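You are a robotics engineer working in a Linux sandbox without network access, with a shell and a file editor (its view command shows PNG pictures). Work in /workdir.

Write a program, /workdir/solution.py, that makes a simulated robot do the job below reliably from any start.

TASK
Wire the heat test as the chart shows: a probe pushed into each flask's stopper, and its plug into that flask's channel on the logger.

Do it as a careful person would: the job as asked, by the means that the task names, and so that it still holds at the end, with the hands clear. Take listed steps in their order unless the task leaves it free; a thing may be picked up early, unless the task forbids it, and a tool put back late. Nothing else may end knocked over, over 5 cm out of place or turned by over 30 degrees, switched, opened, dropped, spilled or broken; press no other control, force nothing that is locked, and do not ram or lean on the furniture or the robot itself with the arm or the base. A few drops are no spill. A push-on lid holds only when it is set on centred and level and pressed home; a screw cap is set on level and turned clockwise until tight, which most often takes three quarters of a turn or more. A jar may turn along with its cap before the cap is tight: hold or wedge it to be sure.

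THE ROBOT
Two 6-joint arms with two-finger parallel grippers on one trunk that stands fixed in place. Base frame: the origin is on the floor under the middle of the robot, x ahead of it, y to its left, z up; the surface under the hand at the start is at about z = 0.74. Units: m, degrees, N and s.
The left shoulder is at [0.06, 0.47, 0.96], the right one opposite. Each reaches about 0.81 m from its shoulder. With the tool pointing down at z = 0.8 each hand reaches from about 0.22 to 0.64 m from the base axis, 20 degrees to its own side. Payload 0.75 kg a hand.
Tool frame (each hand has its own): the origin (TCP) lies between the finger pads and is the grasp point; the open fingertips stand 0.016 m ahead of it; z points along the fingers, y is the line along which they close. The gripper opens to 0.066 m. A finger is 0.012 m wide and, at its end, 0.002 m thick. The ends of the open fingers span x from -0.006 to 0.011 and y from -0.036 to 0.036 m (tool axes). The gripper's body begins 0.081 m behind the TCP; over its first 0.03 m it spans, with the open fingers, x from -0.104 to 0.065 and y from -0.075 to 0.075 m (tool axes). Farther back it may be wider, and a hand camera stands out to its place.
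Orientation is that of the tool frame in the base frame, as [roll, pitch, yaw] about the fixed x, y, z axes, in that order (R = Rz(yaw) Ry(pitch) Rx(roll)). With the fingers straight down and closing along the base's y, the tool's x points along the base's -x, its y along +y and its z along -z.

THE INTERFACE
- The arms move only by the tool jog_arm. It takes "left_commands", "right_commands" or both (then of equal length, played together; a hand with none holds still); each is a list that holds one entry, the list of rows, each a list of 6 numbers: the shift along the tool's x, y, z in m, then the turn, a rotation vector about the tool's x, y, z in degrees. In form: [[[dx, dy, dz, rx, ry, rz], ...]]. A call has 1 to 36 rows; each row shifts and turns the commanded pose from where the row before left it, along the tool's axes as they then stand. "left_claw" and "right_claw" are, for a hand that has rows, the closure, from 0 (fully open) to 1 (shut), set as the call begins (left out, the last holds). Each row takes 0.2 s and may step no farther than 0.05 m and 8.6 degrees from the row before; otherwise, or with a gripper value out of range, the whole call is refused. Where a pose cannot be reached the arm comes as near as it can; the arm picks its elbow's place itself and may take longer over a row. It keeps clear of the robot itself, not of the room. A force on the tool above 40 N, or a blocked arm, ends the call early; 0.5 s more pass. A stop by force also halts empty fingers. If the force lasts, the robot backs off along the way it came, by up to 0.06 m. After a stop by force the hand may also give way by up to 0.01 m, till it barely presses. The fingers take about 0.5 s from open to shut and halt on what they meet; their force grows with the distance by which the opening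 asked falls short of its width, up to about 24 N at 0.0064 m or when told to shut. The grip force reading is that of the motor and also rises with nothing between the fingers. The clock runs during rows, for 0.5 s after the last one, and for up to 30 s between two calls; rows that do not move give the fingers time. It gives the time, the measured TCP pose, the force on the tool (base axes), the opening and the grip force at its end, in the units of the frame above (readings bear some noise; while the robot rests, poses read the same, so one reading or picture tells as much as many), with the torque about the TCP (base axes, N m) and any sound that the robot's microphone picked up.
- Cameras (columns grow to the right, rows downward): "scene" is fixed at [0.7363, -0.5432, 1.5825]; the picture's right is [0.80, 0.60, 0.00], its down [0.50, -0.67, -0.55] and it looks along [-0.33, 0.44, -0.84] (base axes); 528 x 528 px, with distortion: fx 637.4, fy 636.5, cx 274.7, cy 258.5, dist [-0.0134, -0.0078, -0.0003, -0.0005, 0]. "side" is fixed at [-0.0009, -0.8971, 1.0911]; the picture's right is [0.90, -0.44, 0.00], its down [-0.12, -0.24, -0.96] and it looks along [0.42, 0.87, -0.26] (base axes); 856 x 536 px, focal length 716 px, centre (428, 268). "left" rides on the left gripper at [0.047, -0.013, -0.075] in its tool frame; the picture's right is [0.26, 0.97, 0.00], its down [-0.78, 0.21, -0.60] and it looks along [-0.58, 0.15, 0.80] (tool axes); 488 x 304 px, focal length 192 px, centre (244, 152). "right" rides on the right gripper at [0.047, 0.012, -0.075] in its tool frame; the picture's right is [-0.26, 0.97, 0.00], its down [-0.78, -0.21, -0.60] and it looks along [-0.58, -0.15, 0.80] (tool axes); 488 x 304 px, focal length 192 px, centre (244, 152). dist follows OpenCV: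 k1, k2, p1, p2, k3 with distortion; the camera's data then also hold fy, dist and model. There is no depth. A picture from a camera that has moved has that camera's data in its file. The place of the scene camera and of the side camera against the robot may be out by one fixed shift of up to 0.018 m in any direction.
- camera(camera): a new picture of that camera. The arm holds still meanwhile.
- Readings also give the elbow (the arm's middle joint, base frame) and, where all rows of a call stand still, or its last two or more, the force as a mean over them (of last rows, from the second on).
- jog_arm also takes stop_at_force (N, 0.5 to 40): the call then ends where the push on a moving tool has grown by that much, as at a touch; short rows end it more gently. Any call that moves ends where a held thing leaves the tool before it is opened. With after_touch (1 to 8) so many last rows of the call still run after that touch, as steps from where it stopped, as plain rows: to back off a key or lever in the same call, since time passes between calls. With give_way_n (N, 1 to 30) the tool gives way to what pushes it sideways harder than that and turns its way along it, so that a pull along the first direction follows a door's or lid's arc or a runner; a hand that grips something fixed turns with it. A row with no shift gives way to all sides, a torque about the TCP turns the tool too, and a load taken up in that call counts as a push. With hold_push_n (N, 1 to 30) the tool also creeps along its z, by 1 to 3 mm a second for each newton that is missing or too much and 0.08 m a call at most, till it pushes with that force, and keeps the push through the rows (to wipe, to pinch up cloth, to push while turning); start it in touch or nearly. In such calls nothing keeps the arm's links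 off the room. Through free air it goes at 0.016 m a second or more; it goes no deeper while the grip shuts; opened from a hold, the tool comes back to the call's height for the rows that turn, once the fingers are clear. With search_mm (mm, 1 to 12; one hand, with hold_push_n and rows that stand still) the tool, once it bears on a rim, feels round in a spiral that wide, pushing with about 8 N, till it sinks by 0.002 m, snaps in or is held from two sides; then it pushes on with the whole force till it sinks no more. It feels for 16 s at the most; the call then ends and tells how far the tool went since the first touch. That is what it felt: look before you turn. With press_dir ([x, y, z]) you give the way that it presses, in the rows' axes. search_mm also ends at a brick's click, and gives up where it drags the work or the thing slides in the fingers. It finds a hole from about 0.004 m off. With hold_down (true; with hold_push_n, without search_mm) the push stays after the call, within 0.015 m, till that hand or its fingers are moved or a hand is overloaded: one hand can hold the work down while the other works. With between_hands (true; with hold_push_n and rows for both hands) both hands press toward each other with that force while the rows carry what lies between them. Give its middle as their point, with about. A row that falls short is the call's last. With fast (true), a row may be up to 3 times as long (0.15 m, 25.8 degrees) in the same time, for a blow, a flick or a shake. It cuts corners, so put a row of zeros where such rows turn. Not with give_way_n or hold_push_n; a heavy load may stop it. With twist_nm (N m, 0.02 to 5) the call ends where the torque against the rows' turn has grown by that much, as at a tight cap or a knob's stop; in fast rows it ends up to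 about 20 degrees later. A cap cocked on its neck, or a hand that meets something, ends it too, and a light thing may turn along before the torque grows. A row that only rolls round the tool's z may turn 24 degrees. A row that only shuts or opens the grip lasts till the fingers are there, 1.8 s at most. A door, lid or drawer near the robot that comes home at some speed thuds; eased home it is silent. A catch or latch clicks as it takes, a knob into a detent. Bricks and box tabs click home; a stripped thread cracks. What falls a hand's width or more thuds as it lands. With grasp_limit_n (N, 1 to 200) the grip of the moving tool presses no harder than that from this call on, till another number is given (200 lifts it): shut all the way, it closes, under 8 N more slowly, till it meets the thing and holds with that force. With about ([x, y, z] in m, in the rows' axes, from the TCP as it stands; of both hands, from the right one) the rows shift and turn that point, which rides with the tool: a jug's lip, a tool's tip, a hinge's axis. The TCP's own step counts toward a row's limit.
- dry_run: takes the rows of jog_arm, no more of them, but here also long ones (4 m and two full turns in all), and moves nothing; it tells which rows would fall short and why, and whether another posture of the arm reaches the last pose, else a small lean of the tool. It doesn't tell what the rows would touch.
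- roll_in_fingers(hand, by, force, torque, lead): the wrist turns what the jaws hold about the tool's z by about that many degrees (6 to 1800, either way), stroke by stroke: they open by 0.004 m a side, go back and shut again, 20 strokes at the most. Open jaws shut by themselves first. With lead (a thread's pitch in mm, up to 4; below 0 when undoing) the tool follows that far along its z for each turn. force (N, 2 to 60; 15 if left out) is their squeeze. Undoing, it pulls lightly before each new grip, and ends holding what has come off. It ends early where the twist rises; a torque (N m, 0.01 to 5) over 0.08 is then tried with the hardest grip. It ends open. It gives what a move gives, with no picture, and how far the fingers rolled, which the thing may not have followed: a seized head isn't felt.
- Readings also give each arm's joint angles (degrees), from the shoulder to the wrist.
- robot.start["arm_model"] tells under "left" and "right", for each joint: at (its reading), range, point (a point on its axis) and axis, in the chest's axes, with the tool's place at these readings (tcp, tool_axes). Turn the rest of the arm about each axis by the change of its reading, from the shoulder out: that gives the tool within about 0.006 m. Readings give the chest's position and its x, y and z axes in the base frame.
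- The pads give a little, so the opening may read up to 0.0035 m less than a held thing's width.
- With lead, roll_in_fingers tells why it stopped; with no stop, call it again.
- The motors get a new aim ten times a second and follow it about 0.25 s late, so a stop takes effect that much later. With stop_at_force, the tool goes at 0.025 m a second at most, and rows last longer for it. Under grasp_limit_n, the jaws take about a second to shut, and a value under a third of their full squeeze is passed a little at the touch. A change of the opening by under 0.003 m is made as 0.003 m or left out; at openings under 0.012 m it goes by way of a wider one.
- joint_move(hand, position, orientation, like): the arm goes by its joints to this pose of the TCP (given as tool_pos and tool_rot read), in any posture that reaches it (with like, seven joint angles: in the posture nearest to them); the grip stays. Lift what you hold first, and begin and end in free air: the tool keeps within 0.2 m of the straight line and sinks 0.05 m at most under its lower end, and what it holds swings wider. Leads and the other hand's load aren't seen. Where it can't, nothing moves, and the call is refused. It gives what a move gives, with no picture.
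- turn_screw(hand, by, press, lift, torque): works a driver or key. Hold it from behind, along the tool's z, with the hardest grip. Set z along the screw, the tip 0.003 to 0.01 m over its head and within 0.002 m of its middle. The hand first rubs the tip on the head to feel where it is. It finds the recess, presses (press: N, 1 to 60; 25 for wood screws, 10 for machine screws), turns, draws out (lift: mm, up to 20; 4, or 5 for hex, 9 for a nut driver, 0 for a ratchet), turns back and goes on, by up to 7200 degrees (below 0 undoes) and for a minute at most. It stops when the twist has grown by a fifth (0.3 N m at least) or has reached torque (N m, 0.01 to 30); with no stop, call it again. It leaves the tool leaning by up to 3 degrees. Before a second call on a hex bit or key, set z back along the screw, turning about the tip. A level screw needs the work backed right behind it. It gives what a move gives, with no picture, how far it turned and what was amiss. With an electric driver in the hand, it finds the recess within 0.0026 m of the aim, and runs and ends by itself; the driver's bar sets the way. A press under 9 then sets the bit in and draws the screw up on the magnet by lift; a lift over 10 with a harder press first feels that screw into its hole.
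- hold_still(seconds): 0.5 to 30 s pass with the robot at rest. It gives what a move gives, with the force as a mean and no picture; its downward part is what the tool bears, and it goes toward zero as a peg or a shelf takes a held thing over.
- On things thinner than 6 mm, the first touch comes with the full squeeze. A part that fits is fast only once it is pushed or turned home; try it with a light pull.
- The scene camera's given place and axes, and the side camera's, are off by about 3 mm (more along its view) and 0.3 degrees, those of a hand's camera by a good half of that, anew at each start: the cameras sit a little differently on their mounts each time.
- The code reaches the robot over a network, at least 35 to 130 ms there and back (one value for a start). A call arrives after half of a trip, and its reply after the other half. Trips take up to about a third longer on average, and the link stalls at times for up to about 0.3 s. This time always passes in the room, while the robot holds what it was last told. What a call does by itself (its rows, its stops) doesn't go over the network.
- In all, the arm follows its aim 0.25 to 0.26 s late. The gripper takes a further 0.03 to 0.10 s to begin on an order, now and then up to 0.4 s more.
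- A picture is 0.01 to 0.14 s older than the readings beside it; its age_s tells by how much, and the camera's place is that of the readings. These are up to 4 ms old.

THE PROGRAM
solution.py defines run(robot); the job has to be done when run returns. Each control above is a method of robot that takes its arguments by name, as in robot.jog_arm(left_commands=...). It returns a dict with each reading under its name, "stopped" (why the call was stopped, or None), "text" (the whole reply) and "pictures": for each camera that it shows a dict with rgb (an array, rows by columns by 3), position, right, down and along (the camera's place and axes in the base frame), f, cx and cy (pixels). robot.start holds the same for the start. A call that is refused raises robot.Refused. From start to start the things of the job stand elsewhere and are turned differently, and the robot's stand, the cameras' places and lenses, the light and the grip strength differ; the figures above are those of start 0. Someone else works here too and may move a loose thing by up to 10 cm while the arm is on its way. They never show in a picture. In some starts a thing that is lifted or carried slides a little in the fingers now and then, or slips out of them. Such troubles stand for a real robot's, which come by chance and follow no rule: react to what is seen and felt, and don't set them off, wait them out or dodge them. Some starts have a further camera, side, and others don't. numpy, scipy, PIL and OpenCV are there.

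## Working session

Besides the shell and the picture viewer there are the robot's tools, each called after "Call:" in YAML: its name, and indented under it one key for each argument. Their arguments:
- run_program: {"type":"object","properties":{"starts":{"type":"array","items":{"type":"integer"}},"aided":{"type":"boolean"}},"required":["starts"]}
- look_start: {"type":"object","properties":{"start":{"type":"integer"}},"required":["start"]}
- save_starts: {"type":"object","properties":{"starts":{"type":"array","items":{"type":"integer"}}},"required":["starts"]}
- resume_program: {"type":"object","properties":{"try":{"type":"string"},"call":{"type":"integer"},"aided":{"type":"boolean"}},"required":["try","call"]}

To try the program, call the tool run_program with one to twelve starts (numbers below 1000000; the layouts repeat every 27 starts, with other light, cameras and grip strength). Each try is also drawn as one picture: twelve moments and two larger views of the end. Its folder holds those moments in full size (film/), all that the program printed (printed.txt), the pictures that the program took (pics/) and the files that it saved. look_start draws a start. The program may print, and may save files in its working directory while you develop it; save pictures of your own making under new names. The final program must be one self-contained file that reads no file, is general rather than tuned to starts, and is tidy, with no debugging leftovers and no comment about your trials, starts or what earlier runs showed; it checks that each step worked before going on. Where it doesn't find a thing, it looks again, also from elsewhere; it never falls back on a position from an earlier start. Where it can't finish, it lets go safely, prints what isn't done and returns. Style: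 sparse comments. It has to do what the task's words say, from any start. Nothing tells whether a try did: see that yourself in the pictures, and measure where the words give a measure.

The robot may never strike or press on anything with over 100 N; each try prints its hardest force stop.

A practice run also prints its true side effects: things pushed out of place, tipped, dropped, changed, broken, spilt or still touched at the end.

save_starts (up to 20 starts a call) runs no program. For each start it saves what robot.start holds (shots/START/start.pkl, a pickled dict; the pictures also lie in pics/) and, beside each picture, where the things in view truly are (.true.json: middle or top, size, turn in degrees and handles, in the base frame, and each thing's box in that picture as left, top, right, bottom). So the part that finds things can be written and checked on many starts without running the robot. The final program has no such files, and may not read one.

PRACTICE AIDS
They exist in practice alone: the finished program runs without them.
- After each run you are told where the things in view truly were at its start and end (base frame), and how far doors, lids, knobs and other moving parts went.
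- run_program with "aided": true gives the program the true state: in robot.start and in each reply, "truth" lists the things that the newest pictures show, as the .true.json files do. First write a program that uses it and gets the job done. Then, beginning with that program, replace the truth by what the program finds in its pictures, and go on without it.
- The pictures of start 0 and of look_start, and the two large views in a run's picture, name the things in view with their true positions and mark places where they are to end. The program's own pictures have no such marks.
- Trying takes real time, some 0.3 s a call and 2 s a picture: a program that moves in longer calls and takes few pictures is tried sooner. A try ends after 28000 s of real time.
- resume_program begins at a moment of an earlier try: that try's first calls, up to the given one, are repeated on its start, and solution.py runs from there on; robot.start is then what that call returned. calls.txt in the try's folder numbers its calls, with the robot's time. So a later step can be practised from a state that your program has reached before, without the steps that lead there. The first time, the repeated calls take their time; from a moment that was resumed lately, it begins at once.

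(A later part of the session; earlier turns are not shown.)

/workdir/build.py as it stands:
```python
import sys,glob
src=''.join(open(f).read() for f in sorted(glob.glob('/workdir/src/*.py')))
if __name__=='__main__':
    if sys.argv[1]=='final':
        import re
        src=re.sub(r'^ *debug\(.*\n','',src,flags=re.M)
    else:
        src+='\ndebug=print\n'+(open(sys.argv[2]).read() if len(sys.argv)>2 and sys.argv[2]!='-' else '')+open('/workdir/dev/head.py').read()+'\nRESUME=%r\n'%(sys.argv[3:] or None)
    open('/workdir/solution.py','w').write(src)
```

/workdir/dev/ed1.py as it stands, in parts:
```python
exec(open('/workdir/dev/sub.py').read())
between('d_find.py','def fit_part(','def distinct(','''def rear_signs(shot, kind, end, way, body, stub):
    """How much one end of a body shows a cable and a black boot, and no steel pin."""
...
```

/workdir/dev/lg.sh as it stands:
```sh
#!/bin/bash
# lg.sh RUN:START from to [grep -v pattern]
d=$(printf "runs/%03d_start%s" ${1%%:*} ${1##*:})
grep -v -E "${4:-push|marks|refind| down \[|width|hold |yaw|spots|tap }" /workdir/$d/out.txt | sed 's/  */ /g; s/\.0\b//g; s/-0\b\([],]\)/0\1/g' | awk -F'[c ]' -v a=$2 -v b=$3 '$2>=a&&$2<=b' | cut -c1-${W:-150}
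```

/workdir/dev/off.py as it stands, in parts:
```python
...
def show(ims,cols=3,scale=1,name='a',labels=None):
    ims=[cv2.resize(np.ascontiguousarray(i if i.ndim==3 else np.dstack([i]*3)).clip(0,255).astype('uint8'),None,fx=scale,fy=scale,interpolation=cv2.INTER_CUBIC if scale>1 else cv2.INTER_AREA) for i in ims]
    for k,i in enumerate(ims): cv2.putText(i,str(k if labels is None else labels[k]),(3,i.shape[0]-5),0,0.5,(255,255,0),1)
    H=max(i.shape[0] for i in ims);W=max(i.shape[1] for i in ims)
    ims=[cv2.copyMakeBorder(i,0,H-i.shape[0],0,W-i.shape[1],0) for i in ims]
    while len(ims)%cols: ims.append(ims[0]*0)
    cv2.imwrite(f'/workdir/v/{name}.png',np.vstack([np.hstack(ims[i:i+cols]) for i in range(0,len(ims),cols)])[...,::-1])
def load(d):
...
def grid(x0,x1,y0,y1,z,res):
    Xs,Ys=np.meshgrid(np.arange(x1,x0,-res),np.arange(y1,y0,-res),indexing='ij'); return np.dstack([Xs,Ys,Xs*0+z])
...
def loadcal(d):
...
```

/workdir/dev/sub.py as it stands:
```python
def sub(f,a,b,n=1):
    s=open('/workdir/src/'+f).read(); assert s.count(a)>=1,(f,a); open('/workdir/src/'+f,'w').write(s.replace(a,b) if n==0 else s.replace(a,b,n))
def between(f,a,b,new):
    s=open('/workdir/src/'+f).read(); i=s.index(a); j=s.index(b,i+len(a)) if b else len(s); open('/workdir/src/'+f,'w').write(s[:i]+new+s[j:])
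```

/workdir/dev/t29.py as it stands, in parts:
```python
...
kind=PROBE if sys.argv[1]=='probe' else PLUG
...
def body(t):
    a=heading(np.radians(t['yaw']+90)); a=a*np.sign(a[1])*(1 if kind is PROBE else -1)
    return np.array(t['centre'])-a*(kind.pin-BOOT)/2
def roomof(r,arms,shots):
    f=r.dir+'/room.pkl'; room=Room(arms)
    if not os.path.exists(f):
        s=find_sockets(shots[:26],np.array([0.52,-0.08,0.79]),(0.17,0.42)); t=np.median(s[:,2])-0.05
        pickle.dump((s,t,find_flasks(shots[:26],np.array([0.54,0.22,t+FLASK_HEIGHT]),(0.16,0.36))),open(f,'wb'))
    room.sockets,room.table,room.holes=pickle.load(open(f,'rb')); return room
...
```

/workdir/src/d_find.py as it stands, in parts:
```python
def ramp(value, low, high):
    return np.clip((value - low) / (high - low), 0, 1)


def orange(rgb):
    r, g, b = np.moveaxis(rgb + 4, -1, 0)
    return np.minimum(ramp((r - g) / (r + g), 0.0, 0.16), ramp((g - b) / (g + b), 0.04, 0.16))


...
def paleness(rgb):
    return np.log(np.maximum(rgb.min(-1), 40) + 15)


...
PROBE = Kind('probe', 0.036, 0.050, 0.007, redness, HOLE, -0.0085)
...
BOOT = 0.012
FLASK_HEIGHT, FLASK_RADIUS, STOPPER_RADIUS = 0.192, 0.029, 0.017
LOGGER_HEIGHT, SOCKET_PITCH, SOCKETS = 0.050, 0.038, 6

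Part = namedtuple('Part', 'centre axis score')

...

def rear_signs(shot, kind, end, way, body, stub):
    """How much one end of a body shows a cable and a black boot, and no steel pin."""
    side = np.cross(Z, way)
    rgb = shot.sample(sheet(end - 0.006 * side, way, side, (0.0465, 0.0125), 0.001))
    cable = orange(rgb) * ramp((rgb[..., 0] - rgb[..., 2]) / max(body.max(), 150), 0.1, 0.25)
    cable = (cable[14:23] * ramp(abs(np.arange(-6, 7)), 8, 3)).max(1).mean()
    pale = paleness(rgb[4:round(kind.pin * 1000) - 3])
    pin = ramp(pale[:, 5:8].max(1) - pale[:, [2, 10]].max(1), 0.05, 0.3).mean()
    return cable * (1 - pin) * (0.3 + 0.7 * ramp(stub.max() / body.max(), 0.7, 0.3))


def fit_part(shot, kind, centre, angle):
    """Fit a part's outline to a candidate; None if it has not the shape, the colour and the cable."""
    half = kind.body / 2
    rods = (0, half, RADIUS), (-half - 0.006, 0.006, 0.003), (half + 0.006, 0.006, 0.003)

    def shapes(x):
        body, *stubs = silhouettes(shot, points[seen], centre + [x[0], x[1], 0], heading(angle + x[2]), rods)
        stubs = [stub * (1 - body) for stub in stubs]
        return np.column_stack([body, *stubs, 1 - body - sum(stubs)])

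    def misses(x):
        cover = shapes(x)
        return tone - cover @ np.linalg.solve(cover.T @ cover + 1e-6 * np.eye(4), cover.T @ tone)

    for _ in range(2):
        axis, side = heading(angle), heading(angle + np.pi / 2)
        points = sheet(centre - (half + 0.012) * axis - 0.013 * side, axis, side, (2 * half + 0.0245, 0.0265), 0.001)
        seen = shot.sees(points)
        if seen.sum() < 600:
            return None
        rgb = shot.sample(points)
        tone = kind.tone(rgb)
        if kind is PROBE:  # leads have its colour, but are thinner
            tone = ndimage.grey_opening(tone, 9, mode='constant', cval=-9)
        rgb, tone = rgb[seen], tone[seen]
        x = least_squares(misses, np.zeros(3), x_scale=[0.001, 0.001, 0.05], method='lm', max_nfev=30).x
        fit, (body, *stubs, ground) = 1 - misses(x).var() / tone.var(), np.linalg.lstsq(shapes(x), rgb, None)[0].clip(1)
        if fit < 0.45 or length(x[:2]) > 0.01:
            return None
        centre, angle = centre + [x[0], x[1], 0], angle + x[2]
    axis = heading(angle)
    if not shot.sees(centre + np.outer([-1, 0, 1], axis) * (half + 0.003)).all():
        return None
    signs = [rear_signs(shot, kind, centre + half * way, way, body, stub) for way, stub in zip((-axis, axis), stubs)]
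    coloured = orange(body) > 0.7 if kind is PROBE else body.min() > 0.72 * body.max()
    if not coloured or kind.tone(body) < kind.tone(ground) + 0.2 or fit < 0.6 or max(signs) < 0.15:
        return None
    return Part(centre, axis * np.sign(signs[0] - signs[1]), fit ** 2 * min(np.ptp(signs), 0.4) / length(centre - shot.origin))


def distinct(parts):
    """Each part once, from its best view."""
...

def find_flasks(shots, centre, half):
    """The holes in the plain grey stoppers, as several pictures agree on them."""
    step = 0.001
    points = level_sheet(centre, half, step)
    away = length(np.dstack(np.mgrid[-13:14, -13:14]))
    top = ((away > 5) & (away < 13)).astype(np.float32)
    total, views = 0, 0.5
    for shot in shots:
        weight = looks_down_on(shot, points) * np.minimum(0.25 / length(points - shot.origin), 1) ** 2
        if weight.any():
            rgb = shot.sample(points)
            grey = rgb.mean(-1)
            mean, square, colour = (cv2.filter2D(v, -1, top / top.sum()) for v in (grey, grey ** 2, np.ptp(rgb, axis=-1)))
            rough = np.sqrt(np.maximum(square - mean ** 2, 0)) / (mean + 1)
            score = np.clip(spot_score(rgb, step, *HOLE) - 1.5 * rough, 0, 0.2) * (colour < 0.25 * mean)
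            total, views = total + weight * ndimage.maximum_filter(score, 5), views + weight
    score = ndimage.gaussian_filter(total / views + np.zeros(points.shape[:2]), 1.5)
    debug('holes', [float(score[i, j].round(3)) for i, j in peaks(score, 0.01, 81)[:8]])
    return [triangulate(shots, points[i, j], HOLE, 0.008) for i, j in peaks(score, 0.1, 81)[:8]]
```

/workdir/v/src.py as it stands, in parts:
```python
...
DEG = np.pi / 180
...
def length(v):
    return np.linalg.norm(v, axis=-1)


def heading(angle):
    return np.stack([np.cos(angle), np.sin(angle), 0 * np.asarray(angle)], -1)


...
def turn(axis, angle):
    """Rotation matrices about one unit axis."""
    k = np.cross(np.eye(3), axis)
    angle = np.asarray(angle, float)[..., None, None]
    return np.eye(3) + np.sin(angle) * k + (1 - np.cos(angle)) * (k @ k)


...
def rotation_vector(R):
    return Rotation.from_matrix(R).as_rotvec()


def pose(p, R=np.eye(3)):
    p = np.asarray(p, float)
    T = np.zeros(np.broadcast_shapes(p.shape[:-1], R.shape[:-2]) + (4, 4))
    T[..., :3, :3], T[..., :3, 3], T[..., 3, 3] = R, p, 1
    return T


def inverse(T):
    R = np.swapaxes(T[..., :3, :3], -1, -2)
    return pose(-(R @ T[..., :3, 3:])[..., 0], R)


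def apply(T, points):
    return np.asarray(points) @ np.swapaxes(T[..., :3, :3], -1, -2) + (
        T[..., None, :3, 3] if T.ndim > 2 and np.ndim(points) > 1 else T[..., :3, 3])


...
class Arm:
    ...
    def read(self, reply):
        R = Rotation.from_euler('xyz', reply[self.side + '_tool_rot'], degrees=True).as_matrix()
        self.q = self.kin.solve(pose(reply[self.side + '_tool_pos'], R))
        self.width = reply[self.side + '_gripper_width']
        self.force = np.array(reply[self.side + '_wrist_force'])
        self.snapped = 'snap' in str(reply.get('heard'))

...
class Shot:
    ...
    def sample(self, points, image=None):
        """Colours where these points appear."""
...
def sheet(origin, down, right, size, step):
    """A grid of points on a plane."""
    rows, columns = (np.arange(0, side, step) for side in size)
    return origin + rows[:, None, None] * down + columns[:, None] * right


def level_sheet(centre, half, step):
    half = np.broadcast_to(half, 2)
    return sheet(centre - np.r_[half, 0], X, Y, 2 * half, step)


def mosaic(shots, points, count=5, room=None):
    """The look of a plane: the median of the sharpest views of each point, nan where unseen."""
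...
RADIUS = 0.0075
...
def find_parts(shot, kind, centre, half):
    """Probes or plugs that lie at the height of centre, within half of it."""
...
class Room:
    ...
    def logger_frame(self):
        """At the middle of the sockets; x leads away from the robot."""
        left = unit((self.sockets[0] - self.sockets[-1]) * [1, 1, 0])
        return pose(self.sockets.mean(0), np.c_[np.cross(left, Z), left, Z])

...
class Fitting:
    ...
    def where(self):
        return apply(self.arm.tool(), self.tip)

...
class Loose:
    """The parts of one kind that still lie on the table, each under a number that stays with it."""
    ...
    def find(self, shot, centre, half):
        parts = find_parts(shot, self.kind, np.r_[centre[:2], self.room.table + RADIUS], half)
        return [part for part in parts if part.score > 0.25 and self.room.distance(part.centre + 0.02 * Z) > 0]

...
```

View /workdir/v/c.png

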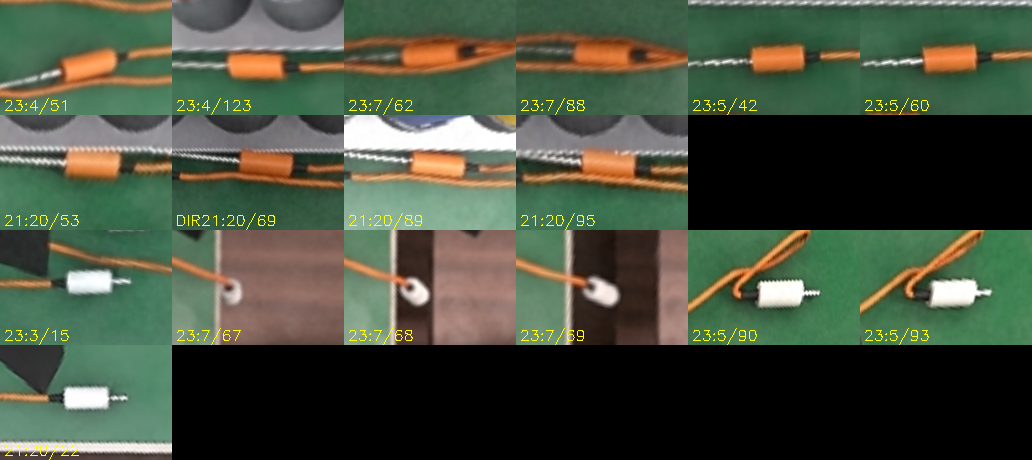

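```bash
cd /workdir && cat > dev/t30.py <<'E'
# t30.py probe|plug RUN:START/pic ... : cues of the parts that the truth has in a picture
__name__='x'
exec(open('/workdir/dev/t29.py').read())
def tr(frame,event,arg):
    if frame.f_code.co_name not in('fit_part','rear_signs'): return None
    def loc(frame,event,arg):
        if event=='return':
            l=frame.f_locals
            if 'pin' in l: cue.append('c%.2f p%.2f b%.2f'%(l['cable'],l['pin'],l['stub'].max()/l['body'].max()))
            else:
                if length((l['centre']-c)[:2])<0.016: out.append(' '.join(f'{k}={np.round(l[k],2).tolist()}' for k in('fit','signs') if k in l)+str(cue)+(' OK %.2f'%arg.score if arg else ''))
                cue.clear()
        return loc
    return loc
C={}; cases={(d,k):T for d,k,T,g in pickle.load(open('/workdir/dev/cases.pkl','rb'))}
for t in sys.argv[2:]:
    d,k=t.split('/'); k=int(k)
    if d not in C: r,arms,shots=loadcal(d); C={d:(shots,roomof(r,arms,shots))}
    shots,room=C[d]
    for c,a in cases[d,k]:
        c=np.r_[c[:2],room.table+RADIUS]; out=[]; cue=[]
        sys.settrace(tr); ps=find_parts(shots[k-1],kind,c,0.016); sys.settrace(None)
        if out and (not ps or ps[0].score<0.4 or ps[0].axis@a<0): print(t,round(length(shots[k-1].origin-c),2),' | '.join(out))
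E
export OMP_NUM_THREADS=1; python3 dev/t30.py probe 23:4/51 23:4/123 23:7/62 23:7/88 23:5/42 23:5/60 21:20/53 21:20/69 21:20/89 21:20/95; python3 dev/t30.py plug 23:3/15 23:5/90 23:5/93 21:20/22
```

```text
23:4/51 0.35 fit=0.63 signs=[0.16, 0.0]['c0.20 p0.00 b0.40', 'c0.00 p0.22 b0.78'] OK 0.19
23:4/123 0.36 fit=0.79 signs=[0.12, 0.0]['c1.00 p0.88 b0.10', 'c0.00 p1.00 b0.56']
23:7/62 0.41 fit=0.56 signs=[0.85, 0.55]['c1.00 p0.06 b0.35', 'c0.64 p0.01 b0.38'] | fit=0.48 signs=[0.68, 0.74]['c1.00 p0.05 b0.46', 'c0.74 p0.01 b0.29']
23:7/88 0.4 fit=0.59 signs=[0.77, 0.0]['c1.00 p0.23 b0.13', 'c0.09 p0.99 b0.46']
23:5/42 0.33 fit=0.91 signs=[0.12, 0.0]['c1.00 p0.88 b0.21', 'c0.00 p1.00 b0.55']
23:5/60 0.34 fit=0.91 signs=[0.14, 0.0]['c1.00 p0.86 b0.23', 'c0.00 p0.99 b0.72']
21:20/53 0.41 fit=0.81 signs=[0.57, 0.37]['c0.58 p0.02 b0.09', 'c1.00 p0.20 b0.61'] OK 0.32
21:20/53 0.38 fit=0.78 signs=[0.11, 0.0]['c0.99 p0.89 b0.10', 'c0.00 p1.00 b0.58']
21:20/69 0.3 fit=0.72 signs=[0.2, 0.5]['c1.00 p0.80 b0.08', 'c0.50 p0.00 b0.30'] OK 0.52
21:20/89 0.45 fit=0.99[]
21:20/89 0.41 fit=0.98[]
21:20/89 0.37 fit=0.6 signs=[0.75, 0.19]['c0.84 p0.11 b0.25', 'c0.22 p0.00 b0.38']
21:20/95 0.28 fit=0.97[]
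21:20/95 0.34 fit=0.59 signs=[0.91, 0.34]['c1.00 p0.09 b0.13', 'c0.53 p0.00 b0.50']
23:3/15 0.39 fit=0.93[]
23:5/90 0.38 fit=0.87 signs=[0.0, 0.04]['c0.00 p1.00 b0.66', 'c0.66 p0.94 b0.12']
23:5/93 0.39 fit=0.87 signs=[0.0, 0.04]['c0.00 p1.00 b0.73', 'c0.71 p0.95 b0.11']
21:20/22 0.35 fit=0.91[]
```

```bash
cd /workdir && cat > dev/ed2.py <<'E'
exec(open('/workdir/dev/sub.py').read())
between('d_find.py','def rear_signs(','def fit_part(','''def rear_signs(shot, end, way, body, stub):
    """How much one end of a body shows a cable and a black boot, and no steel pin."""
    side = np.cross(Z, way)
    rgb = shot.sample(sheet(end + (BOOT + 0.002) * way - 0.006 * side, way, side, (0.0325, 0.0125), 0.001))
    cable = orange(rgb) * ramp((rgb[..., 0] - rgb[..., 2]) / max(body.max(), 150), 0.1, 0.25)
    cable = (cable[:9] * ramp(abs(np.arange(-6, 7)), 8, 3)).max(1).mean()
    pale = paleness(rgb)
    steel = ramp(pale - pale[:, [2, 10]].max(1, keepdims=True), 0.05, 0.3) * ramp(rgb[..., 2] / (rgb[..., 0] + 1), 0.55, 0.75)
    pin = steel[:, 5:8].max(1).mean()
    return cable * (1 - pin) * (0.3 + 0.7 * ramp(stub.max() / body.max(), 0.7, 0.3))


''')
sub('d_find.py','rear_signs(shot, kind, centre + half','rear_signs(shot, centre + half')
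sub('d_find.py','or fit < 0.6 or','or fit < 0.55 or')
E
python3 dev/ed2.py; export OMP_NUM_THREADS=1 OPENBLAS_NUM_THREADS=1; (timeout 560 python3 dev/bench.py probe 3 1 full > v/p.txt 2>&1 &  timeout 560 python3 dev/bench.py plug 1 0 full > v/q.txt 2>&1; wait); cat v/p.txt v/q.txt; python3 -c "
import cv2,numpy as np
a,b=cv2.imread('v/a.png'),cv2.imread('v/b.png'); cv2.imwrite('v/c.png',np.vstack([a,b]))"
```

```text
/workdir/v/src.py:803: RuntimeWarning: invalid value encountered in scalar divide
  t = np.clip((points - a) @ (b - a) / ((b - a) @ (b - a)), 0, 1)
recall 375 377 wrong way 0 fp 7 err p50/95/max [[0.4, 1.8, 3.3], [0.5, 1.6, 2.5], [0.3, 1.8, 8.0]] 326
recall 416 421 wrong way 0 fp 0 err p50/95/max [[0.4, 1.4, 2.5], [0.7, 2.9, 6.5], [0.4, 2.0, 27.1]] 328
```

View /workdir/v/c.png

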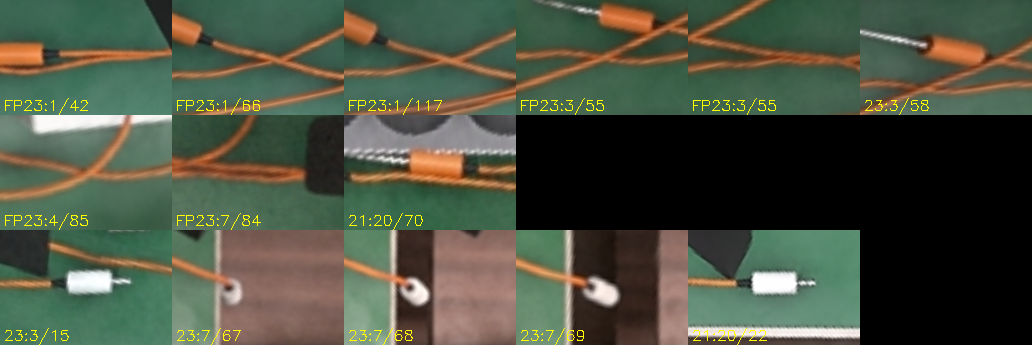

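```bash
cd /workdir && cat > dev/ed3.py <<'E'
exec(open('/workdir/dev/sub.py').read())
sub('d_find.py','''    if not coloured or kind.tone(body) < kind.tone(ground) + 0.2 or fit < 0.55 or max(signs) < 0.15:
        return None
    return Part(centre, axis * np.sign(signs[0] - signs[1]), fit ** 2 * min(np.ptp(signs), 0.4) / length(centre - shot.origin))''',
'''    core = kind.tone(shot.sample(sheet(centre - (half - 0.003) * axis - 0.005 * side, axis, side, (2 * half - 0.0055, 0.0105), 0.001)))
    solid = (np.percentile(core, 8) - kind.tone(ground)) / max(np.percentile(core, 70) - kind.tone(ground), 0.01)
    STAT.append((centre, solid, fit))
    if not coloured or kind.tone(body) < kind.tone(ground) + 0.2 or fit < 0.55 or max(signs) < 0.15:
        return None
    return Part(centre, axis if signs[0] > signs[1] else -axis, fit ** 2 * min(np.ptp(signs), 0.4) / length(centre - shot.origin))''')
sub('d_find.py','''    axis = heading(angle)
    if not shot''','''    axis, side = heading(angle), heading(angle + np.pi / 2)
    if not shot''')
E
python3 dev/ed3.py; cat > dev/t31.py <<'E'
__name__='x'
exec(open('/workdir/dev/t29.py').read())
C={}; cases={(d,k):T for d,k,T,g in pickle.load(open('/workdir/dev/cases.pkl','rb'))}; good=[];bad=[]
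for t in sys.argv[2:]:
    d,k=t.split('/'); k=int(k)
    if (d,k) not in cases: continue
    if d not in C: r,arms,shots=loadcal(d); C={d:(shots,roomof(r,arms,shots))}
    shots,room=C[d]; STAT=[]; s=shots[k-1]
    for p in Loose(room,kind,s.arm).find(s,s.origin,0.28):
        st=[x for x in STAT if x[0] is p.centre][0]
        (good if min(length((p.centre-c)[:2]) for c,_ in cases[d,k])<0.016 else bad).append((round(float(st[1]),2),round(float(st[2]),2)))
print('good',sorted(good)[:25],len(good)); print('bad',sorted(bad))
E
export OMP_NUM_THREADS=1; python3 dev/t31.py probe 23:1/{39,40,41,42,43,66,117} 23:3/{53,54,55,56,58,62} 23:4/{51,52,53,67,76,85,122} 23:7/{3,10,29,44,48,54,62,74,84,88} 21:20/{53,69,70,89,95} & python3 dev/t31.py plug 23:{1,3,4,5,8,9}/{15,16,20,21,22,23,28}; wait
```

```text
good [(0.79, 0.86), (0.81, 0.82), (0.82, 0.83), (0.82, 0.88), (0.82, 0.89), (0.83, 0.83), (0.83, 0.86), (0.83, 0.86), (0.84, 0.9), (0.84, 0.91), (0.85, 0.85), (0.85, 0.87), (0.85, 0.87), (0.85, 0.9), (0.85, 0.91), (0.86, 0.8), (0.86, 0.87), (0.86, 0.91), (0.86, 0.93), (0.87, 0.81), (0.87, 0.82), (0.87, 0.85), (0.87, 0.85), (0.87, 0.88), (0.87, 0.9)] 128
bad []
good [(0.49, 0.59), (0.55, 0.59), (0.55, 0.81), (0.6, 0.91), (0.66, 0.65), (0.66, 0.85), (0.69, 0.64), (0.7, 0.71), (0.74, 0.73), (0.76, 0.66), (0.77, 0.62), (0.81, 0.69), (0.82, 0.93), (0.83, 0.95), (0.84, 0.66), (0.85, 0.65), (0.85, 0.67), (0.85, 0.68), (0.85, 0.78), (0.86, 0.93), (0.87, 0.59), (0.87, 0.65), (0.87, 0.73), (0.87, 0.95), (0.88, 0.58)] 117
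bad [(0.25, 0.67), (0.36, 0.69), (0.38, 0.73), (0.41, 0.66), (0.41, 0.75), (0.54, 0.77), (0.61, 0.78), (0.65, 0.8), (0.66, 0.8), (0.66, 0.81), (0.73, 0.82), (0.76, 0.87), (0.77, 0.8)]
```

```bash
cd /workdir && cat > dev/t31.py <<'E'
__name__='x'
exec(open('/workdir/dev/t29.py').read())
C={}; cases={(d,k):T for d,k,T,g in pickle.load(open('/workdir/dev/cases.pkl','rb'))}; good=[];bad=[]
def tr(frame,event,arg):
    if frame.f_code.co_name not in('fit_part','rear_signs'): return None
    def loc(frame,event,arg):
        if event=='return':
            l=frame.f_locals
            if 'pin' in l: cue.append((l['cable'],l['pin'],l['stub']))
            else:
                if arg:
                    i=int(l['signs'][1]>l['signs'][0]); rear,front=cue[i],cue[1-i]
                    INFO[id(arg)]=(arg,[l['solid'],l['fit'],front[1],rear[2].max()/l['body'].max(),rear[2][1]/l['ground'][1],rear[0],front[0]])
                cue.clear()
        return loc
    return loc
for t in sys.argv[2:]:
    d,k=t.split('/'); k=int(k)
    if (d,k) not in cases: continue
    if d not in C: r,arms,shots=loadcal(d); C={d:(shots,roomof(r,arms,shots))}
    shots,room=C[d]; STAT=[]; s=shots[k-1]; cue=[]; INFO={}
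    sys.settrace(tr); ps=Loose(room,kind,s.arm).find(s,s.origin,0.28); sys.settrace(None)
    for p in ps: (good if min(length((p.centre-c)[:2]) for c,_ in cases[d,k])<0.016 else bad).append(INFO[id(p)][1])
good=np.array(good); print('solid fit pin boot/body boot/ground cable frontcable'); print(good[(good[:,2]<0.5)|(good[:,0]<0.75)].round(2),len(good)); print(np.array(bad).round(2))
E
export OMP_NUM_THREADS=1; python3 dev/t31.py probe 23:1/{39,40,41,42,43,66,117} 23:3/{53,54,55,56,58,62} 23:4/{51,52,53,67,76,85,122} 23:7/{3,10,29,44,48,54,62,74,84,88} 21:20/{53,69,70,89,95}
```

```text
solid fit pin boot/body boot/ground cable frontcable
[[0.87 0.73 0.   0.22 0.32 0.96 0.84]
 [0.85 0.68 0.   0.22 0.42 1.   0.8 ]
 [0.92 0.83 0.16 0.87 1.51 1.   0.  ]
 [0.93 0.95 0.16 0.14 0.31 1.   0.  ]
 [0.93 0.81 0.19 0.76 1.22 1.   0.  ]
 [0.93 0.79 0.18 0.78 1.18 1.   0.  ]
 [0.91 0.82 0.3  0.71 1.09 1.   0.  ]
 [0.87 0.95 0.21 0.21 0.38 0.97 0.  ]
 [0.91 0.97 0.06 0.22 0.35 1.   0.  ]
 [0.85 0.65 0.25 0.31 0.74 0.38 0.  ]
 [0.69 0.64 0.74 0.36 0.82 0.57 0.03]
 [0.94 0.9  0.41 0.15 0.37 1.   0.  ]
 [0.9  0.97 0.16 0.23 0.35 1.   0.  ]
 [0.85 0.67 0.08 0.32 0.78 0.35 0.  ]
 [0.66 0.65 0.62 0.37 0.83 0.4  0.  ]
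 [0.87 0.65 0.   0.15 0.35 1.   1.  ]
 [0.7  0.71 1.   0.24 0.39 1.   0.  ]
 [0.55 0.81 0.19 0.09 0.15 0.6  1.  ]
 [0.74 0.73 0.   0.08 0.17 1.   0.5 ]
 [0.6  0.91 0.83 0.24 0.31 0.82 0.  ]
 [0.66 0.85 0.91 0.25 0.43 0.94 0.  ]
 [0.49 0.59 0.   0.25 0.47 0.84 0.15]
 [0.55 0.59 0.54 0.25 0.36 1.   0.  ]] 117
[[0.65 0.8  0.   0.52 0.41 1.   1.  ]
 [0.41 0.75 0.01 1.36 1.12 1.   0.  ]
 [0.66 0.8  0.   0.46 0.44 1.   1.  ]
 [0.61 0.78 0.   1.34 1.17 1.   0.06]
 [0.73 0.82 0.   0.57 0.48 1.   1.  ]
 [0.25 0.67 0.02 1.83 1.17 1.   0.27]
 [0.36 0.69 0.01 2.19 1.51 0.98 0.09]
 [0.38 0.73 0.   0.46 0.57 0.8  0.57]
 [0.54 0.77 0.   0.58 0.61 0.92 1.  ]
 [0.41 0.66 0.   1.08 1.06 1.   0.  ]
 [0.76 0.87 0.   1.41 0.92 1.   0.02]
 [0.77 0.8  0.   1.43 0.92 1.   0.39]
 [0.66 0.81 0.   1.49 1.05 1.   0.  ]]
```

```bash
cd /workdir && cat > dev/ed4.py <<'E'
exec(open('/workdir/dev/sub.py').read())
between('d_find.py','def rear_signs(','def fit_part(','''def end_signs(shot, end, way, body, stub):
    """How plainly one end of a body shows a cable, a black boot and a long steel pin."""
    side = np.cross(Z, way)
    rgb = shot.sample(sheet(end + (BOOT + 0.002) * way - 0.006 * side, way, side, (0.0325, 0.0125), 0.001))
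    cable = orange(rgb) * ramp((rgb[..., 0] - rgb[..., 2]) / max(body.max(), 150), 0.1, 0.25)
    pale = paleness(rgb)
    steel = ramp(pale - pale[:, [2, 10]].max(1, keepdims=True), 0.05, 0.3) * ramp(rgb[..., 2] / (rgb[..., 0] + 1), 0.55, 0.75)
    return ((cable[:9] * ramp(abs(np.arange(-6, 7)), 8, 3)).max(1).mean(), ramp(stub.max() / body.max(), 0.5, 0.3),
            steel[:, 5:8].max(1).mean())


''')
between('d_find.py','    signs = [rear_signs(','def distinct(','''    cable, boot, pin = np.transpose([end_signs(shot, centre + half * way, way, body, stub) for way, stub in zip((-axis, axis), stubs)])
    rear = cable * (1 - pin) * (0.3 + 0.7 * boot)
    marked = np.maximum(boot, pin[::-1])[rear.argmax()]
    core = kind.tone(shot.sample(sheet(centre - 0.012 * axis - 0.005 * side, axis, side, (0.0245, 0.0105), 0.001)))
    weakest, usual = np.percentile(core, [8, 70]) - kind.tone(ground)
    coloured = orange(body) > 0.7 if kind is PROBE else body.min() > 0.72 * body.max()
    if coloured and usual > 0.2 and weakest / usual > 0.85 - 0.3 * marked and fit > 0.55 and rear.max() > 0.15:
        score = fit ** 2 * min(np.ptp(rear), 0.4) * (0.6 + 0.4 * marked) / length(centre - shot.origin)
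        return Part(centre, axis * (1 - 2 * rear.argmax()), score)


''')
E
python3 dev/ed4.py; export OMP_NUM_THREADS=1 OPENBLAS_NUM_THREADS=1; (timeout 560 python3 dev/bench.py probe 3 1 full > v/p.txt 2>&1 &  timeout 560 python3 dev/bench.py probe 3 2 full > v/q.txt 2>&1; wait); cat v/p.txt v/q.txt
```

```text
recall 374 377 wrong way 0 fp 0 err p50/95/max [[0.4, 1.8, 3.3], [0.5, 1.6, 2.5], [0.3, 1.8, 8.0]] 329
recall 386 394 wrong way 0 fp 0 err p50/95/max [[0.4, 1.9, 4.2], [0.5, 1.6, 2.6], [0.3, 2.1, 13.2]] 314
```

```bash
cd /workdir && cat > dev/t32.py <<'E'
import sys,glob,re,numpy as np
for run in sys.argv[1:]:
  for d in sorted(glob.glob('/workdir/runs/%03d_start*'%int(run)),key=lambda d:int(d.split('start')[1])):
    out=[]; n=0; last=None
    for l in open(d+'/out.txt'):
        if '== grasp' in l: kind=l.split()[4][1]; n=0
        m=re.search(r'aim \[(.*?)\] at \[(.*?)\]',l)
        if m: n+=1; last=[float(v) for v in m.group(2).split()]
        m=re.search(r'push \[(.*?)\]',l)
        if m and n: out.append('%s%d(%.1f,%.1f)'%(kind.replace('l','P').replace('r','t'),n,*last[:2])); n=0
    print(d.split('_')[1],' '.join(out))
E
python3 dev/t32.py 21 23; dev/lg.sh 23:9 120 420 'push|marks|refind| down \[|width|yaw|tap |chamfer|pin |swing|lead on|scan|plans' | head -50
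```

```text
start20 P1(-0.2,-0.2) P1(-0.9,-0.7) P7(-0.9,-1.5) P2(-0.4,-1.4) P1(0.1,-0.3) t1(-1.6,-0.3) t1(-1.8,-0.1) t1(-2.3,0.4) t3(-1.2,-1.4) t1(-0.0,1.3)
start1 P4(-2.1,-0.3) P2(-1.2,-0.9) P6(0.9,-3.1) P8(-0.2,1.3) P1(0.8,0.4) t1(-2.5,-0.1) t1(-1.6,0.3) t1(-1.3,0.2) t1(-1.4,0.3) t2(-0.8,-0.1)
start2 P1(-0.0,-0.7) P1(0.3,-0.8) P1(-0.2,-0.6) P1(-0.8,-1.4) P1(0.1,0.1) t1(-1.6,0.9) t11(-2.5,0.6) t2(-2.0,1.2) t1(-1.1,-0.4) t1(-1.2,0.7)
start3 P1(-1.1,-1.6) P2(-1.7,-1.3) P1(-0.2,-0.6) P1(0.1,-0.8) P1(-0.9,-0.9) t3(-1.6,0.1) t3(-3.3,0.3) t2(-2.5,1.3) t2(-1.0,0.5) t2(-2.5,-0.2)
start4 P1(0.7,-1.4) P1(0.3,-1.1) P4(3.3,-0.6) P1(0.6,-0.7) P1(0.1,-0.5) t1(-1.3,1.0) t3(-1.2,0.4) t2(-1.5,-0.0) t1(-2.3,0.8) t1(-1.5,0.9)
start5 P1(0.5,0.1) P1(-0.1,-0.2) P1(0.4,-0.1) t3(-2.1,0.3) t1(-2.0,1.0) t1(-2.0,1.5)
start6 P2(-1.1,-0.6) P1(-0.7,-0.7) P3(-0.8,-2.1) P1(-1.6,-1.0) P6(-1.3,-2.5) t1(-0.7,1.0) t1(-1.2,-0.0) t1(-2.0,0.8) t2(-2.8,2.6) t2(-1.6,1.5)
start7 P1(0.9,-0.3) P1(0.1,-0.2) t1(-2.1,0.1) t1(-2.1,0.8)
start8 P1(-1.3,-1.6) P2(-1.5,-0.8) P2(-2.4,-1.8) P1(-1.4,-0.3) P20(-1.6,-0.8) t1(-1.4,0.0) t1(-1.4,0.2) t1(-2.3,1.6) t1(-2.5,0.6) t4(-2.8,0.3)
start9 P11(-3.3,-1.0) P2(-0.8,-0.2) P18(-2.2,-1.1) P12(-2.1,-1.0) P2(-2.7,-0.2) t2(-1.6,1.0) t3(-2.8,1.2) t1(-1.0,0.6) t1(-2.0,-0.1) t1(-2.1,0.5)
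start11 P1(-0.0,-1.8) P1(-0.3,-0.8) P1(-0.4,-1.3) P1(0.1,-0.6) P1(0.0,-0.6) t2(-1.8,0.3) t1(-1.7,-0.3) t1(-1.0,0.1) t1(-0.4,0.5) t7(-1.3,0.6)
[c131 p36] aim [-0.3 1.5 0. ] at [ 0.7 2.2 -0.2]
[c143 p36] aim [-0.4 -1.2 0. ] at [ 0.1 -1. -0.1]
[c154 p36] aim [-1.5 1.1 0. ] at [ 0. 0.1 -0.2]
[c165 p36] aim [ 1.3 -0. 0. ] at [ 2.2 -0.1 -0.2]
[c174 p39] hold [-0.6 0.1 -0.6] [ 0.7 -0.8] 1 0.6 True
[c174 p39] spots [[-4.2, -0.9], [-4.6, 0], [-4.9, -1]]
[c185 p40] mouth [ 3.2 1.2 -1.4] shift 0.3
[c195 p40] aim [-0.3 0.1 0. ] at [ 0.5 -0.2 0.3]
[c206 p40] aim [-1.2 0.4 0. ] at [-0.6 -0.6 -0. ]
[c216 p40] aim [-0.5 1.4 0. ] at [0.1 1.6 0.2]
[c227 p40] aim [ 0.2 -1.3 0. ] at [ 1.6 -1.7 -0. ]
[c239 p40] aim [-1.8 0.7 0. ] at [-3.3 -1. -3.7]
[c252 p41] seat True 1.5
[c270 p42] seat True 1.3
[c274 p44] == grasp plug 2 [ 0.4055 -0.2295] [ 0. -1.] [41. 0. 0.]
[c286 p47] partner {4: 4, 2: 3}
[c288 p48] hold [ 2.1 0.5 -1.4] [ 2.1 -2. ] 8.6 4.2 True
[c297 p51] hold [ 0.1 0.3 -0.4] [ 1.5 -1. ] 1.4 0.8 True
[c297 p51] spots [[-4.5, -0.8], [-4.1, 0], [-4.3, -0.7]]
[c308 p52] mouth [ 2.4 0.6 -1.3] shift 0.3
[c318 p52] aim [-0.3 0.2 0. ] at [ 0.2 -0.3 -0. ]
[c330 p52] aim [-0.9 0.9 0. ] at [-0.8 -0.2 -2.3]
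[c344 p53] seat True 1.5
[c366 p54] seat True 1.3
[c370 p56] == grasp plug 0 [ 0.3667 -0.2814] [-0.02 -1. ] [41. 0. 0.]
[c384 p59] partner {4: 4, 2: 3, 0: 2}
[c386 p60] hold [ 0. 0.5 -0. ] [ 1.1 -1.4] 1.8 1.4 True
[c395 p63] hold [-0.2 0.4 0. ] [ 2. -1.] 1 0.7 True
[c395 p63] spots [[-2.3, -0.7], [-2.9, -0.1], [-3.8, -0.9]]
[c406 p64] mouth [ 2.6 1.3 -1.3] shift 0.3
[c414 p64] aim [-0.3 0.2 0. ] at [ 1. 0.2 -0.2]
```

```bash
cd /workdir && cat > dev/ed5.py <<'E'
exec(open('/workdir/dev/sub.py').read())
sub('d_find.py','def find_flasks(','''def top_marks(shots, frame, half):
    """Print and edges on the plane of the logger's top, and where that plane is seen."""
    points = apply(frame, level_sheet(LOGGER_MIDDLE, half, 0.002).reshape(-1, 3)).reshape(-1, round(half / 0.001), 3)
    grey = np.log(mosaic(shots, points, 3).max(-1) + 40)
    seen = np.isfinite(grey) & (np.min([length(points - shot.origin) for shot in shots], 0) < 0.45)
    fine, coarse = (ndimage.gaussian_filter(np.where(seen, grey, 0), s) / (ndimage.gaussian_filter(1.0 * seen, s) + 1e-6) for s in (0.8, 3))
    return (np.tanh((fine - coarse) / 0.1) * seen).astype(np.float32), seen.astype(np.float32)


def match_logger(shots, frame, marks):
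    """The motion that takes the logger from a frame to where these pictures show its marks; None if they do not."""
    image, seen = top_marks(shots, frame, 0.26)
    offsets = level_sheet(np.zeros(3), len(marks) * 0.001, 0.002)
    best, motion = 0.0, None
    for angle in np.radians(np.arange(-40, 41, 2)):
        back = offsets @ turn(Z, angle)
        mask = (abs(back) < LOGGER_HALF + 0.004).all(-1).astype(np.float32)
        turned = mask * ndimage.map_coordinates(marks, np.moveaxis(back - offsets[0, 0], -1, 0)[:2] / 0.002, order=1)
        both, own, other = (cv2.matchTemplate(a, b, cv2.TM_CCORR) for a, b in ((image, turned), (seen, turned ** 2), (image ** 2, mask)))
        floor = 0.1 * (turned ** 2).sum()
        score = both / np.sqrt((own + floor) * (other + floor))
        if score.max() > best:
            shift = np.r_[np.unravel_index(score.argmax(), score.shape) - np.array(score.shape) // 2, 0] * 0.002
            best, motion = score.max(), pose(LOGGER_MIDDLE + shift, turn(Z, angle)) @ pose(-LOGGER_MIDDLE)
    debug('logger', round(best, 2), motion is None or ((apply(motion, LOGGER_MIDDLE) - LOGGER_MIDDLE)[:2] * 1e3).round(), motion is None or round(rotation_vector(motion[:3, :3])[2] / DEG))
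    return frame @ motion @ inverse(frame) if best > 0.3 else None


def find_flasks(''')
sub('d_find.py','''LOGGER_HEIGHT, SOCKET_PITCH, SOCKETS = 0.050, 0.038, 6
''','''LOGGER_HEIGHT, SOCKET_PITCH, SOCKETS = 0.050, 0.038, 6
LOGGER_MIDDLE, LOGGER_HALF = np.array([0.035, 0, 0]), np.array([0.061, 0.126, LOGGER_HEIGHT])
''')
E
python3 dev/ed5.py; cat > dev/t33.py <<'E'
__name__='x'
import sys; runs=sys.argv[1:]; sys.argv=['x','plug']
exec(open('/workdir/dev/t29.py').read())
import re
ims=[]
for d in runs:
    r,arms,shots=loadcal(d); room=roomof(r,arms,shots); F=room.logger_frame()
    marks=top_marks(shots[:26],F,0.14)[0]; out=[]
    debug=lambda *a: out.append('%.2f(%d,%d,%d)'%(a[1],*a[2],a[3]))
    kind_=None; ks=[]
    for l in open(r.dir+'/out.txt'):
        if '== grasp' in l: kind_=l.split()[4]
        if 'spots' in l and kind_=='plug': ks.append(int(re.search(r'p(\d+)',l).group(1)))
    t0=time.time()
    for k in ks[:7]: match_logger(shots[k-3:k],F,marks)
    print(d,' '.join(out),round((time.time()-t0)/len(out),2))
    if len(ims)<8: ims+=[128+100*cv2.copyMakeBorder(marks,60,60,60,60,0)[::-1,::-1],128+100*top_marks(shots[ks[3]-3:ks[3]],F,0.26)[0][::-1,::-1]]
    debug=lambda *a:None
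show(ims,4)
E
export OMP_NUM_THREADS=1; python3 dev/t33.py 23:5 23:1 23:3 23:4 23:2 23:6 23:8 23:9 23:11 21:20
```

```text
23:5 0.65(0,0,0) 0.67(0,0,0) 0.62(0,0,0) 0.63(-26,2,-12) 0.64(-26,2,-12) 0.64(-26,2,-12) 0.64(-26,2,-12) 0.63
23:1 0.66(-2,0,0) 0.62(-2,0,0) 0.57(-4,0,0) 0.49(-4,0,0) 0.43(-6,-2,0) 0.45(-4,0,0) 0.45(-4,-2,0) 0.71
23:3 0.63(0,0,0) 0.66(0,0,0) 0.57(0,0,0) 0.55(0,0,0) 0.49(-2,0,0) 0.66
23:4 0.64(-2,0,0) 0.59(-2,0,0) 0.56(-2,0,0) 0.52(-2,0,0) 0.48(-2,0,0) 0.69
23:2 0.64(0,0,0) 0.64(0,0,0) 0.59(0,0,0) 0.56(0,0,0) 0.53(-2,0,0) 0.68
23:6 0.61(2,-2,0) 0.56(2,-2,0) 0.52(0,0,0) 0.48(0,-2,0) 0.37(-2,-2,0) 0.62
23:8 0.59(-4,2,0) 0.59(-6,0,0) 0.44(-8,0,0) 0.49(-8,0,0) 0.39(-8,-2,0) 0.36(-10,-2,0) 0.35(-10,-2,0) 0.64
23:9 0.53(-4,0,0) 0.58(-4,0,0) 0.56(-4,0,0) 0.55(-4,0,0) 0.51(-4,0,0) 0.52(-4,0,0) 0.50(-4,0,0) 0.57
23:11 0.68(-2,0,0) 0.63(-2,0,0) 0.54(-2,0,2) 0.47(0,0,0) 0.45(0,0,0) 0.58
21:20 0.64(-2,0,0) 0.54(-2,0,0) 0.52(0,-2,0) 0.52(0,-2,0) 0.52(0,-2,0) 0.49(0,-2,0) 0.50(-2,0,0) 0.51
```

View /workdir/v/a.png

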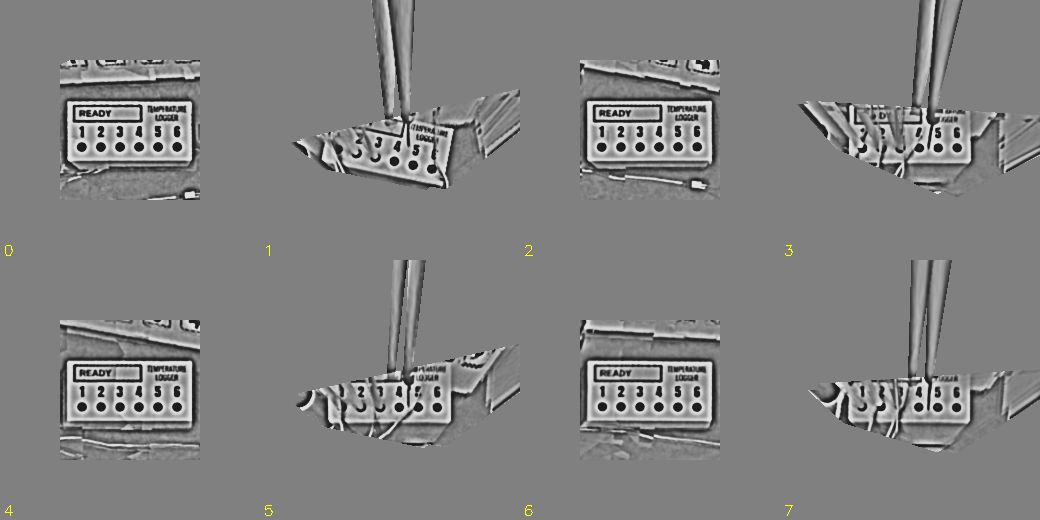

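```bash
cd /workdir && cat > dev/t34.py <<'E'
exec(open('/workdir/dev/off.py').read())
ims=[]
for s in range(27):
    st=pickle.load(open(f'shots/{s}/start.pkl','rb')); p=st['pictures']['scene']
    P=grid(0.16,0.64,0.1,0.8,0.742,0.0036)
    L=(P-p['position'])@np.c_[p['right'],p['down'],p['along']]
    uv=(L[...,:2]/L[...,2:]*p['f']+[p['cx'],p['cy']]).astype('float32')
    im=cv2.remap(np.asarray(p['rgb']),uv,None,cv2.INTER_CUBIC)
    for y in (0.5,0.6): im[::4,int((0.8-y)/0.0036)]=255
    ims.append(im)
show(ims,6)
E
python3 dev/t34.py
```

```text
(no output)
```

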